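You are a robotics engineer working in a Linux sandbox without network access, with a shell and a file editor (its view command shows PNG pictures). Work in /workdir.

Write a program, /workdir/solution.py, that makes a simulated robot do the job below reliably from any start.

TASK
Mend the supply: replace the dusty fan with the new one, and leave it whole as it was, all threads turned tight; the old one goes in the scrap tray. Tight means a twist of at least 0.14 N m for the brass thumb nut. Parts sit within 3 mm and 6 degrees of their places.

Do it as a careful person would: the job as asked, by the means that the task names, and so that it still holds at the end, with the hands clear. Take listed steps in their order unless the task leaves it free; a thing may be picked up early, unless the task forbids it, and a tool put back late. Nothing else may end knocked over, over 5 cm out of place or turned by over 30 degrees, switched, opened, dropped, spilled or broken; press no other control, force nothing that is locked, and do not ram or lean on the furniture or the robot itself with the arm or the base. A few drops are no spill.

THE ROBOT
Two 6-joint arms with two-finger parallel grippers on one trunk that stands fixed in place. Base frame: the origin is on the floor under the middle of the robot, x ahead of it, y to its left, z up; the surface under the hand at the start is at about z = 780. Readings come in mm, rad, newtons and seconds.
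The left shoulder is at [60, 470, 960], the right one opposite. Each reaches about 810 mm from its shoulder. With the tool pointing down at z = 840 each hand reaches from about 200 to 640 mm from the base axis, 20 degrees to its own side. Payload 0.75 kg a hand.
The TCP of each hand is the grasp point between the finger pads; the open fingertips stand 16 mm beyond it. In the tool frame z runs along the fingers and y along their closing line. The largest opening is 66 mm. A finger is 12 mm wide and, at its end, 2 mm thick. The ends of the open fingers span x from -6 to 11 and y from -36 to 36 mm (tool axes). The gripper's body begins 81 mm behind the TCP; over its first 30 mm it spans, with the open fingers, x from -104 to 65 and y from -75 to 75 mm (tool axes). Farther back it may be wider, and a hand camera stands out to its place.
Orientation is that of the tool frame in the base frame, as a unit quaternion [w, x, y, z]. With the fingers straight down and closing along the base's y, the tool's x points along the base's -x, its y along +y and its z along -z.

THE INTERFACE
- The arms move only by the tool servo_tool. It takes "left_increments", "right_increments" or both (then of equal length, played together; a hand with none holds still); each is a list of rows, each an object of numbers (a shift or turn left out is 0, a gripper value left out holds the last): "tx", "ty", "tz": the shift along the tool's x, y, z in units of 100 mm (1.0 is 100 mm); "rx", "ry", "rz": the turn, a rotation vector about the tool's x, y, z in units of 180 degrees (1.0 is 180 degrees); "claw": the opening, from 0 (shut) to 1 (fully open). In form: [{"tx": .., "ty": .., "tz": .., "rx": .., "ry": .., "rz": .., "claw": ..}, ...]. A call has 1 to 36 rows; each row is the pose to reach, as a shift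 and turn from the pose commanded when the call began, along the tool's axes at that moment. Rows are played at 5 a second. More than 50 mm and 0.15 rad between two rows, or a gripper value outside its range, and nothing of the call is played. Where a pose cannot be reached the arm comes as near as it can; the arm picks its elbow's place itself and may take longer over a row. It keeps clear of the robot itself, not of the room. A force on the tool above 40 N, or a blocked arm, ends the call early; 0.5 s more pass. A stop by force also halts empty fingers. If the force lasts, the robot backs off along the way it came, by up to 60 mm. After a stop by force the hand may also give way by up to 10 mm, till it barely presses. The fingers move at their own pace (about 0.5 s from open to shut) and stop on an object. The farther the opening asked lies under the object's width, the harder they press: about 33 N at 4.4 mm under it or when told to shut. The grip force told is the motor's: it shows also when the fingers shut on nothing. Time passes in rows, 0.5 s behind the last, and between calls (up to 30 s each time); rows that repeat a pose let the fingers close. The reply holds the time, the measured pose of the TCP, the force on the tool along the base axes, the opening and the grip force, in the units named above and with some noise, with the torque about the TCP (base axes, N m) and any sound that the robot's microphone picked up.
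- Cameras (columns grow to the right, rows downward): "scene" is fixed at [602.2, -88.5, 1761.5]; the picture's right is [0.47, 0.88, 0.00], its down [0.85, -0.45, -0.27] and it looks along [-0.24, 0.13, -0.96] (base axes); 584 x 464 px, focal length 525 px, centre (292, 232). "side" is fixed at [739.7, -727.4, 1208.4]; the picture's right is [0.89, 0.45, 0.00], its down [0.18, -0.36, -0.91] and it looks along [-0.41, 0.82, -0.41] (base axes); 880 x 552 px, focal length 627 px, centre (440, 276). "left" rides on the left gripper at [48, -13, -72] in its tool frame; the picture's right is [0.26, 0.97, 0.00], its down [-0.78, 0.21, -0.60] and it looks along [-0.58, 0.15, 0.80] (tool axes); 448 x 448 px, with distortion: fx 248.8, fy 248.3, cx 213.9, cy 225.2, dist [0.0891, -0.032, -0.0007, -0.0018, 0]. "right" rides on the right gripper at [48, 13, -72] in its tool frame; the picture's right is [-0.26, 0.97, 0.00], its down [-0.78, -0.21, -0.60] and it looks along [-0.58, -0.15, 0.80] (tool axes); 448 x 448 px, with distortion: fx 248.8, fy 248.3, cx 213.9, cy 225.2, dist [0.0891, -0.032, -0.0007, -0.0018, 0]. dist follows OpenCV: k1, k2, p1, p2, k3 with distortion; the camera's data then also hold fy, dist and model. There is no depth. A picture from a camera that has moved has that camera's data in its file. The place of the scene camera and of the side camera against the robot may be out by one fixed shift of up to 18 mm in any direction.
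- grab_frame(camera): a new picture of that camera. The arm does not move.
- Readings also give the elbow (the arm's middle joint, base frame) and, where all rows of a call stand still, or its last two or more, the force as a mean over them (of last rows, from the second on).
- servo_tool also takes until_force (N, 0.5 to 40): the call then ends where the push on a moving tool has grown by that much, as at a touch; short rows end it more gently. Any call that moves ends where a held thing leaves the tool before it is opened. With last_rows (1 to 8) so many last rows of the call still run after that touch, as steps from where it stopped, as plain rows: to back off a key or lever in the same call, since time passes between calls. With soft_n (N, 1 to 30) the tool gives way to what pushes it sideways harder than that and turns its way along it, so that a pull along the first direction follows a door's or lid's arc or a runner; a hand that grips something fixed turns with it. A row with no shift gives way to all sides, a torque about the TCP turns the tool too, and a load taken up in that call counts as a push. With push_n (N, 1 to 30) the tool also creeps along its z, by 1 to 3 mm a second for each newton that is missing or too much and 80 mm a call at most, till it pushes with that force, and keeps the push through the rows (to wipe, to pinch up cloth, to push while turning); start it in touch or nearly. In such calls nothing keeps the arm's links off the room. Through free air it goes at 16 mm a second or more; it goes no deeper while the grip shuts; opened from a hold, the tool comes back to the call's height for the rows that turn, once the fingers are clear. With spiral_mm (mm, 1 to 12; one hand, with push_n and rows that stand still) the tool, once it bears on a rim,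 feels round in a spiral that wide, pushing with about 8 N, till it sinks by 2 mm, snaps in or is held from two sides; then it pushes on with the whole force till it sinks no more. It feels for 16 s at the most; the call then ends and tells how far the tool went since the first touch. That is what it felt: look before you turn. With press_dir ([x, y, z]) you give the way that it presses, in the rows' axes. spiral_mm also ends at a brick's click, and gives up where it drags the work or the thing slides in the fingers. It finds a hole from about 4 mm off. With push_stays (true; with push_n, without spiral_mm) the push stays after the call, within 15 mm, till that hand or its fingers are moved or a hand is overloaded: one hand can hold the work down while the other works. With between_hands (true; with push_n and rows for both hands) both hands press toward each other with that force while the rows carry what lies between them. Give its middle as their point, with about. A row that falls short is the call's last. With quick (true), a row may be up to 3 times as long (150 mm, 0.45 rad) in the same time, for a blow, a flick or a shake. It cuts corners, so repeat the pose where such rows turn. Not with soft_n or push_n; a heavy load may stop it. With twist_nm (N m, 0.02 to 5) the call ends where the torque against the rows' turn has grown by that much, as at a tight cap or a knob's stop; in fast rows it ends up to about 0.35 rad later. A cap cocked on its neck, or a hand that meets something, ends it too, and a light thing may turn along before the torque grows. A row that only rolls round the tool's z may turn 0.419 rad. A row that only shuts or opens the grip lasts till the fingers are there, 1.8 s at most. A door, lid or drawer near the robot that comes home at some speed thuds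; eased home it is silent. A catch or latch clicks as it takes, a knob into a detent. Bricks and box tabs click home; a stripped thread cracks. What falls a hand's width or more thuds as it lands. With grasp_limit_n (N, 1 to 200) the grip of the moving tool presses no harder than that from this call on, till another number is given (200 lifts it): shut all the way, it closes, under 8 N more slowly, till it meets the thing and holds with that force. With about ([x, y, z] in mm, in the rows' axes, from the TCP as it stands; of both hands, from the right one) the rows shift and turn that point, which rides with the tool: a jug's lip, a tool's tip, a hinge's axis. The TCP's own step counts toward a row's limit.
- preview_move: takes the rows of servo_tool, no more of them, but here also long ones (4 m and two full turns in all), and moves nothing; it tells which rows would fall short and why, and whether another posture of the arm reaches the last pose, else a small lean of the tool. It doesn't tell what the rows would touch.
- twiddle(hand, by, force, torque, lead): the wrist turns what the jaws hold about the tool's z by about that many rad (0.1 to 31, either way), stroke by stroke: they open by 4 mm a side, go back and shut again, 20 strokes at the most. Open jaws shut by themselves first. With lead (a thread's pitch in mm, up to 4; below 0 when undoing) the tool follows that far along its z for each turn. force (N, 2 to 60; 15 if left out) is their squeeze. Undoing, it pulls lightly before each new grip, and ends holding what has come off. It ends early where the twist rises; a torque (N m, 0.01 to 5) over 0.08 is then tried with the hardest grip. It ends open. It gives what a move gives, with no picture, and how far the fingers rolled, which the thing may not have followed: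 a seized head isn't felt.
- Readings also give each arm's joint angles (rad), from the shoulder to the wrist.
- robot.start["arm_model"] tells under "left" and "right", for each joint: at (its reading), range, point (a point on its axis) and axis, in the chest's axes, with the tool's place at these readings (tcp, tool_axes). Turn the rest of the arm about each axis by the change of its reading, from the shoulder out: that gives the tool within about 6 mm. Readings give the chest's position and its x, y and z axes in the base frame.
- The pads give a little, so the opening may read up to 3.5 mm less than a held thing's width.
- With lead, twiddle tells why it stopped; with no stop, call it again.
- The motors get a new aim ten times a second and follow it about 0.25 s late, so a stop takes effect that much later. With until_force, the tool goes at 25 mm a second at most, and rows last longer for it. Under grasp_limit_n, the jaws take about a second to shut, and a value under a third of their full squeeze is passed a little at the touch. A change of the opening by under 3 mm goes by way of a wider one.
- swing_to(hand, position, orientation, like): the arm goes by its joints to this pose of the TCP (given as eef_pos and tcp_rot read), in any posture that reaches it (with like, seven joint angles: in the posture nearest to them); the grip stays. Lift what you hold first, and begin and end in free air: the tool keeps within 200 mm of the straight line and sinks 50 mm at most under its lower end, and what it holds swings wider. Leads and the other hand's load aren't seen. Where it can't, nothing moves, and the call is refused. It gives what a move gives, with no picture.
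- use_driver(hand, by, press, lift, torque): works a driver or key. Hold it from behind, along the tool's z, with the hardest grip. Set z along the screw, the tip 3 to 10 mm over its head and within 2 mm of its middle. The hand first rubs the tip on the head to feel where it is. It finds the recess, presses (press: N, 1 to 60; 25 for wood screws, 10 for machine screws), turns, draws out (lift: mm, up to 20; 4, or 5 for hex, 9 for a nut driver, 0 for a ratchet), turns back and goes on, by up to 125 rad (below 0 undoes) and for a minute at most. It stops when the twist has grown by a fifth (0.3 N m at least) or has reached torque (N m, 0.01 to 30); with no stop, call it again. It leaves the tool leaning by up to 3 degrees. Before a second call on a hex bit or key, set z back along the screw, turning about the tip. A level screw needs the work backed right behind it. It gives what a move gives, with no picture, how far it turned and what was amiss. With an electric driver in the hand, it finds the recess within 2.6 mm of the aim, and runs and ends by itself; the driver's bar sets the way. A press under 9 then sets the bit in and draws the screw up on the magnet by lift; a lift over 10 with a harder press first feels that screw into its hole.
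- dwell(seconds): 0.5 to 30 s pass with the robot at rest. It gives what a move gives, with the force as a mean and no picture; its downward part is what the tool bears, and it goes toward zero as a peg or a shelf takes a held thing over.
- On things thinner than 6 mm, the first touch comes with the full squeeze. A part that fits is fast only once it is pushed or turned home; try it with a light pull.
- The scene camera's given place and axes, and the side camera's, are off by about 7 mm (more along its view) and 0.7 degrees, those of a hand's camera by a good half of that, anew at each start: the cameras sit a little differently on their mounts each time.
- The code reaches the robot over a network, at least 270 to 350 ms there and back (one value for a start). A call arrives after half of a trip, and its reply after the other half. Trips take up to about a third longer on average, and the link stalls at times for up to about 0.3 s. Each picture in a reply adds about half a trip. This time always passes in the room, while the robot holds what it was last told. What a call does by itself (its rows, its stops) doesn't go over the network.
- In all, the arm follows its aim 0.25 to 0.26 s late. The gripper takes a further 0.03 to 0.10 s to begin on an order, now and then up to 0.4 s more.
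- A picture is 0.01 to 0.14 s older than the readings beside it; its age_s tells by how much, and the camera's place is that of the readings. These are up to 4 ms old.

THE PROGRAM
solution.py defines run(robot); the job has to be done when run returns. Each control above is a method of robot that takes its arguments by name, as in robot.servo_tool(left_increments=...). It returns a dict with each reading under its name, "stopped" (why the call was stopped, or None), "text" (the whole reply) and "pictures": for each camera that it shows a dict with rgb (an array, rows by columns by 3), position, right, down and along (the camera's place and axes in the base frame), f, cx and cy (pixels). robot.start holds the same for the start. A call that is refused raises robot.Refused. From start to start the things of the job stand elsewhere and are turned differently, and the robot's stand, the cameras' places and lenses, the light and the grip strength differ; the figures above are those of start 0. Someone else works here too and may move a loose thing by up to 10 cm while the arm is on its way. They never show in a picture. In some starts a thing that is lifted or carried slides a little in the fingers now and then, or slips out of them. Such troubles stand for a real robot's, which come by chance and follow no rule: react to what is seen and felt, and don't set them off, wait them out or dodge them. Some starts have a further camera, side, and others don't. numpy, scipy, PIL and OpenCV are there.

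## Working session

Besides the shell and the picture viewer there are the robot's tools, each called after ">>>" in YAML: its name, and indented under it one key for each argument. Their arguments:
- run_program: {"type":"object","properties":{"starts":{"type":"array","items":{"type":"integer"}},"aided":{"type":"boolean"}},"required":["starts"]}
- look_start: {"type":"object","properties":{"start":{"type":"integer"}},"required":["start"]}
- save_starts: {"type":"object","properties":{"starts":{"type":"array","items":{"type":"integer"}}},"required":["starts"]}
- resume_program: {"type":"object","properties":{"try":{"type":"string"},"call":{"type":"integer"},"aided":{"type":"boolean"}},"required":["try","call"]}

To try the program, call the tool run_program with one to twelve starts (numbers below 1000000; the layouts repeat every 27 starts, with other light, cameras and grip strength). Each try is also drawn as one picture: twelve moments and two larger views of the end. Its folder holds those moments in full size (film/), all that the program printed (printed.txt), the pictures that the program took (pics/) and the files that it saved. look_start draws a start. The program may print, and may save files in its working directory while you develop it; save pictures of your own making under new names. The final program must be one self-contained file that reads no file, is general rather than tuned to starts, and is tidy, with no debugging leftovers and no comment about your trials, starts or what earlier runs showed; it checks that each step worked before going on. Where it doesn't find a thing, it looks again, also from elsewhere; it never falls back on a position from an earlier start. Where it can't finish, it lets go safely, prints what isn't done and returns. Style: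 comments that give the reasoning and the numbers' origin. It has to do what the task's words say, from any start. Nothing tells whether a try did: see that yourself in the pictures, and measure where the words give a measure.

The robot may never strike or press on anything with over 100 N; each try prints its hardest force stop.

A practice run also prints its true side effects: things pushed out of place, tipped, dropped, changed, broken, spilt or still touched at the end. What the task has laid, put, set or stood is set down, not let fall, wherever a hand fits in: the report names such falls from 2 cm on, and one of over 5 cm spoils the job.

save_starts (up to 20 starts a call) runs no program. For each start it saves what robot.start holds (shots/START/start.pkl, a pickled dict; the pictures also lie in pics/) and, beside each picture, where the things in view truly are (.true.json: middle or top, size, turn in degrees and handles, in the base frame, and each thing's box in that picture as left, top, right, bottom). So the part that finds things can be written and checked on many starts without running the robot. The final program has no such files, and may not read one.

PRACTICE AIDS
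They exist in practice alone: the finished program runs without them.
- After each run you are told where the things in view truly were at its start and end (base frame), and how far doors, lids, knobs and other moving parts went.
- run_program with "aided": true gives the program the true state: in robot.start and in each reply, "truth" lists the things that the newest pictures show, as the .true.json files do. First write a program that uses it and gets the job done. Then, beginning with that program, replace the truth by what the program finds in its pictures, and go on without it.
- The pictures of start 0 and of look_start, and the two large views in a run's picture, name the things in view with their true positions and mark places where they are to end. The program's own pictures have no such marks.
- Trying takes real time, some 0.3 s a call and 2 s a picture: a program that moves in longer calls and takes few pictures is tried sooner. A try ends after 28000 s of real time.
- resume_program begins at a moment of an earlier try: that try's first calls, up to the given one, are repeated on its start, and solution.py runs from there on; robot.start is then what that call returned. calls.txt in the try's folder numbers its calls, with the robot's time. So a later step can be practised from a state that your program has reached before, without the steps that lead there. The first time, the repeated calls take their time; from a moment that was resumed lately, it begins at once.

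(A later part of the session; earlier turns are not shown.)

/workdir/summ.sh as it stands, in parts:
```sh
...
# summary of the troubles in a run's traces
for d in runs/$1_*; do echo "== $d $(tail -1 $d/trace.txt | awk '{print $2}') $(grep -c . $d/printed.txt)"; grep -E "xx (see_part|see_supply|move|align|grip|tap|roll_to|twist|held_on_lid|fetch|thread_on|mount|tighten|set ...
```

View /workdir/v/m.png

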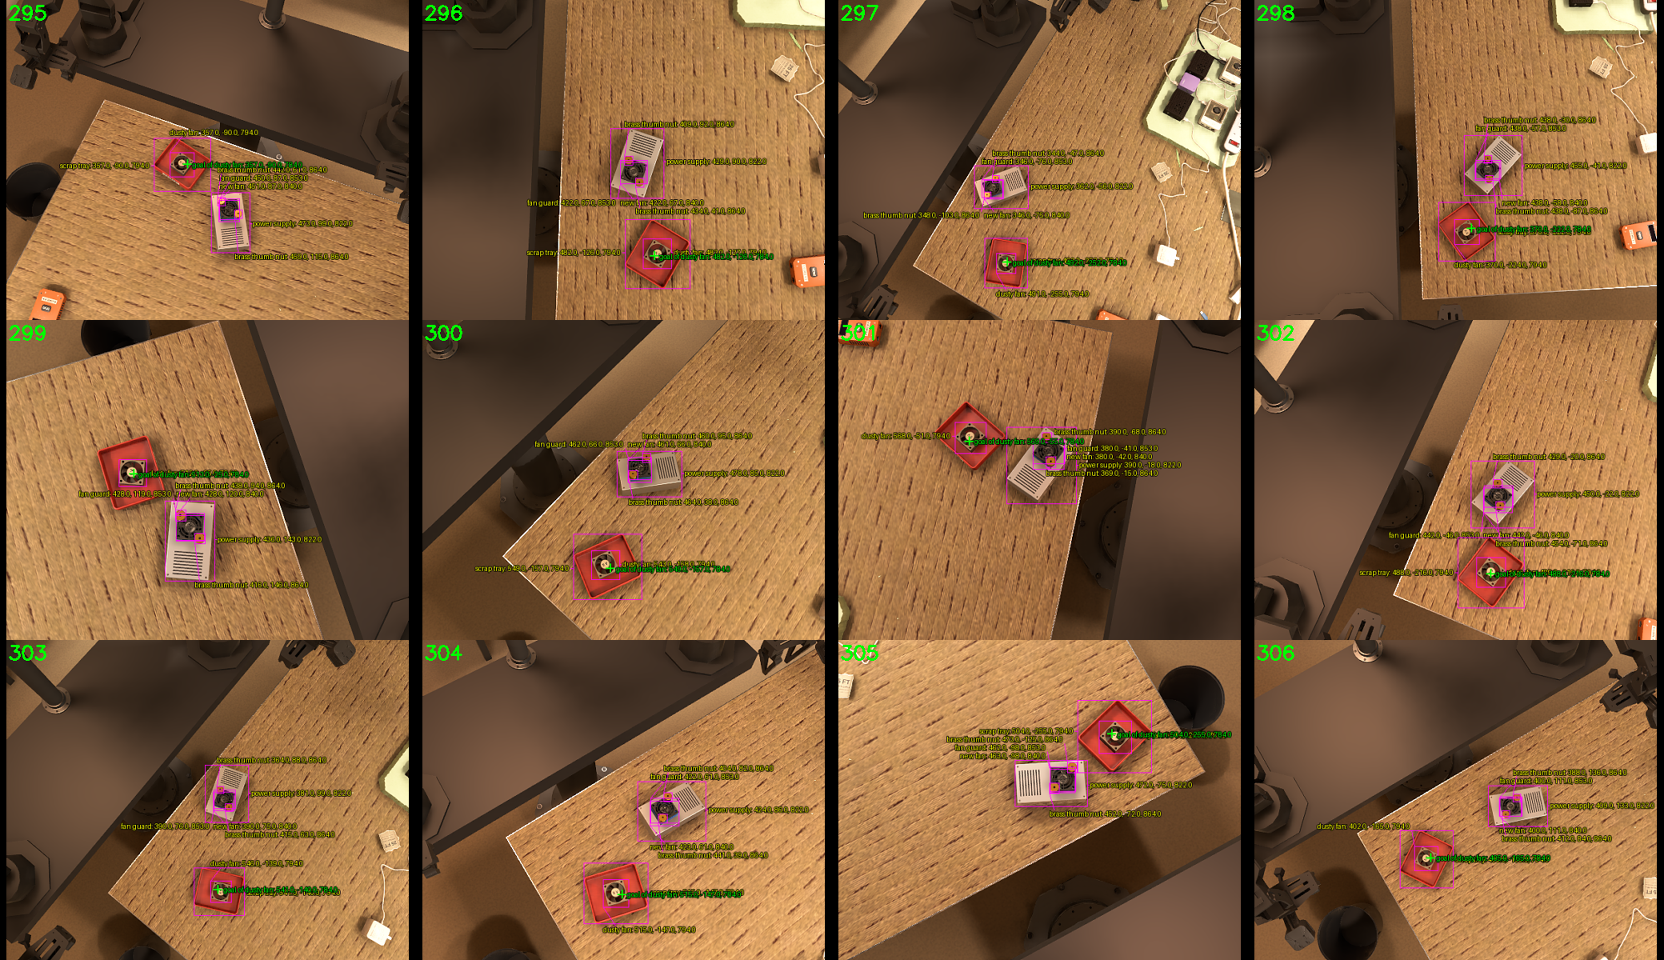

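```bash
cd /workdir && md5sum solution.py runs/04[567]_*/solution.py | awk '{print $1}' | sort | uniq -c; grep -H Trouble runs/04[567]_*/printed.txt | sed 's#runs/##; s#/printed.txt##'; grep -l "The supply is mended" runs/04[567]_*/printed.txt | wc -l
```

```text
     37 67d1bf7fb8aea6c17369683da1f05cc3
045_start273:Trouble at 'take off the far nut': the left hand does not settle in its place.
045_start273:Trouble at 'scrap the old fan': the dusty fan is not to be seen.
045_start276:Trouble at 'put on the near nut': the thumb nut is not to be seen.
045_start277:Trouble at 'put on the near nut': the thumb nut is not to be seen.
045_start281:Trouble at 'take off the guard': the guard slipped out of the right hand.
046_start287:Trouble at 'put on the far nut': the thumb nut is not to be seen.
047_start303:Trouble at 'take off the guard': the guard slipped out of the left hand.
047_start303:Trouble at 'mount the guard': the guard slipped out of the left hand.
047_start305:Trouble at 'take off the guard': the guard slipped out of the right hand.
36
```

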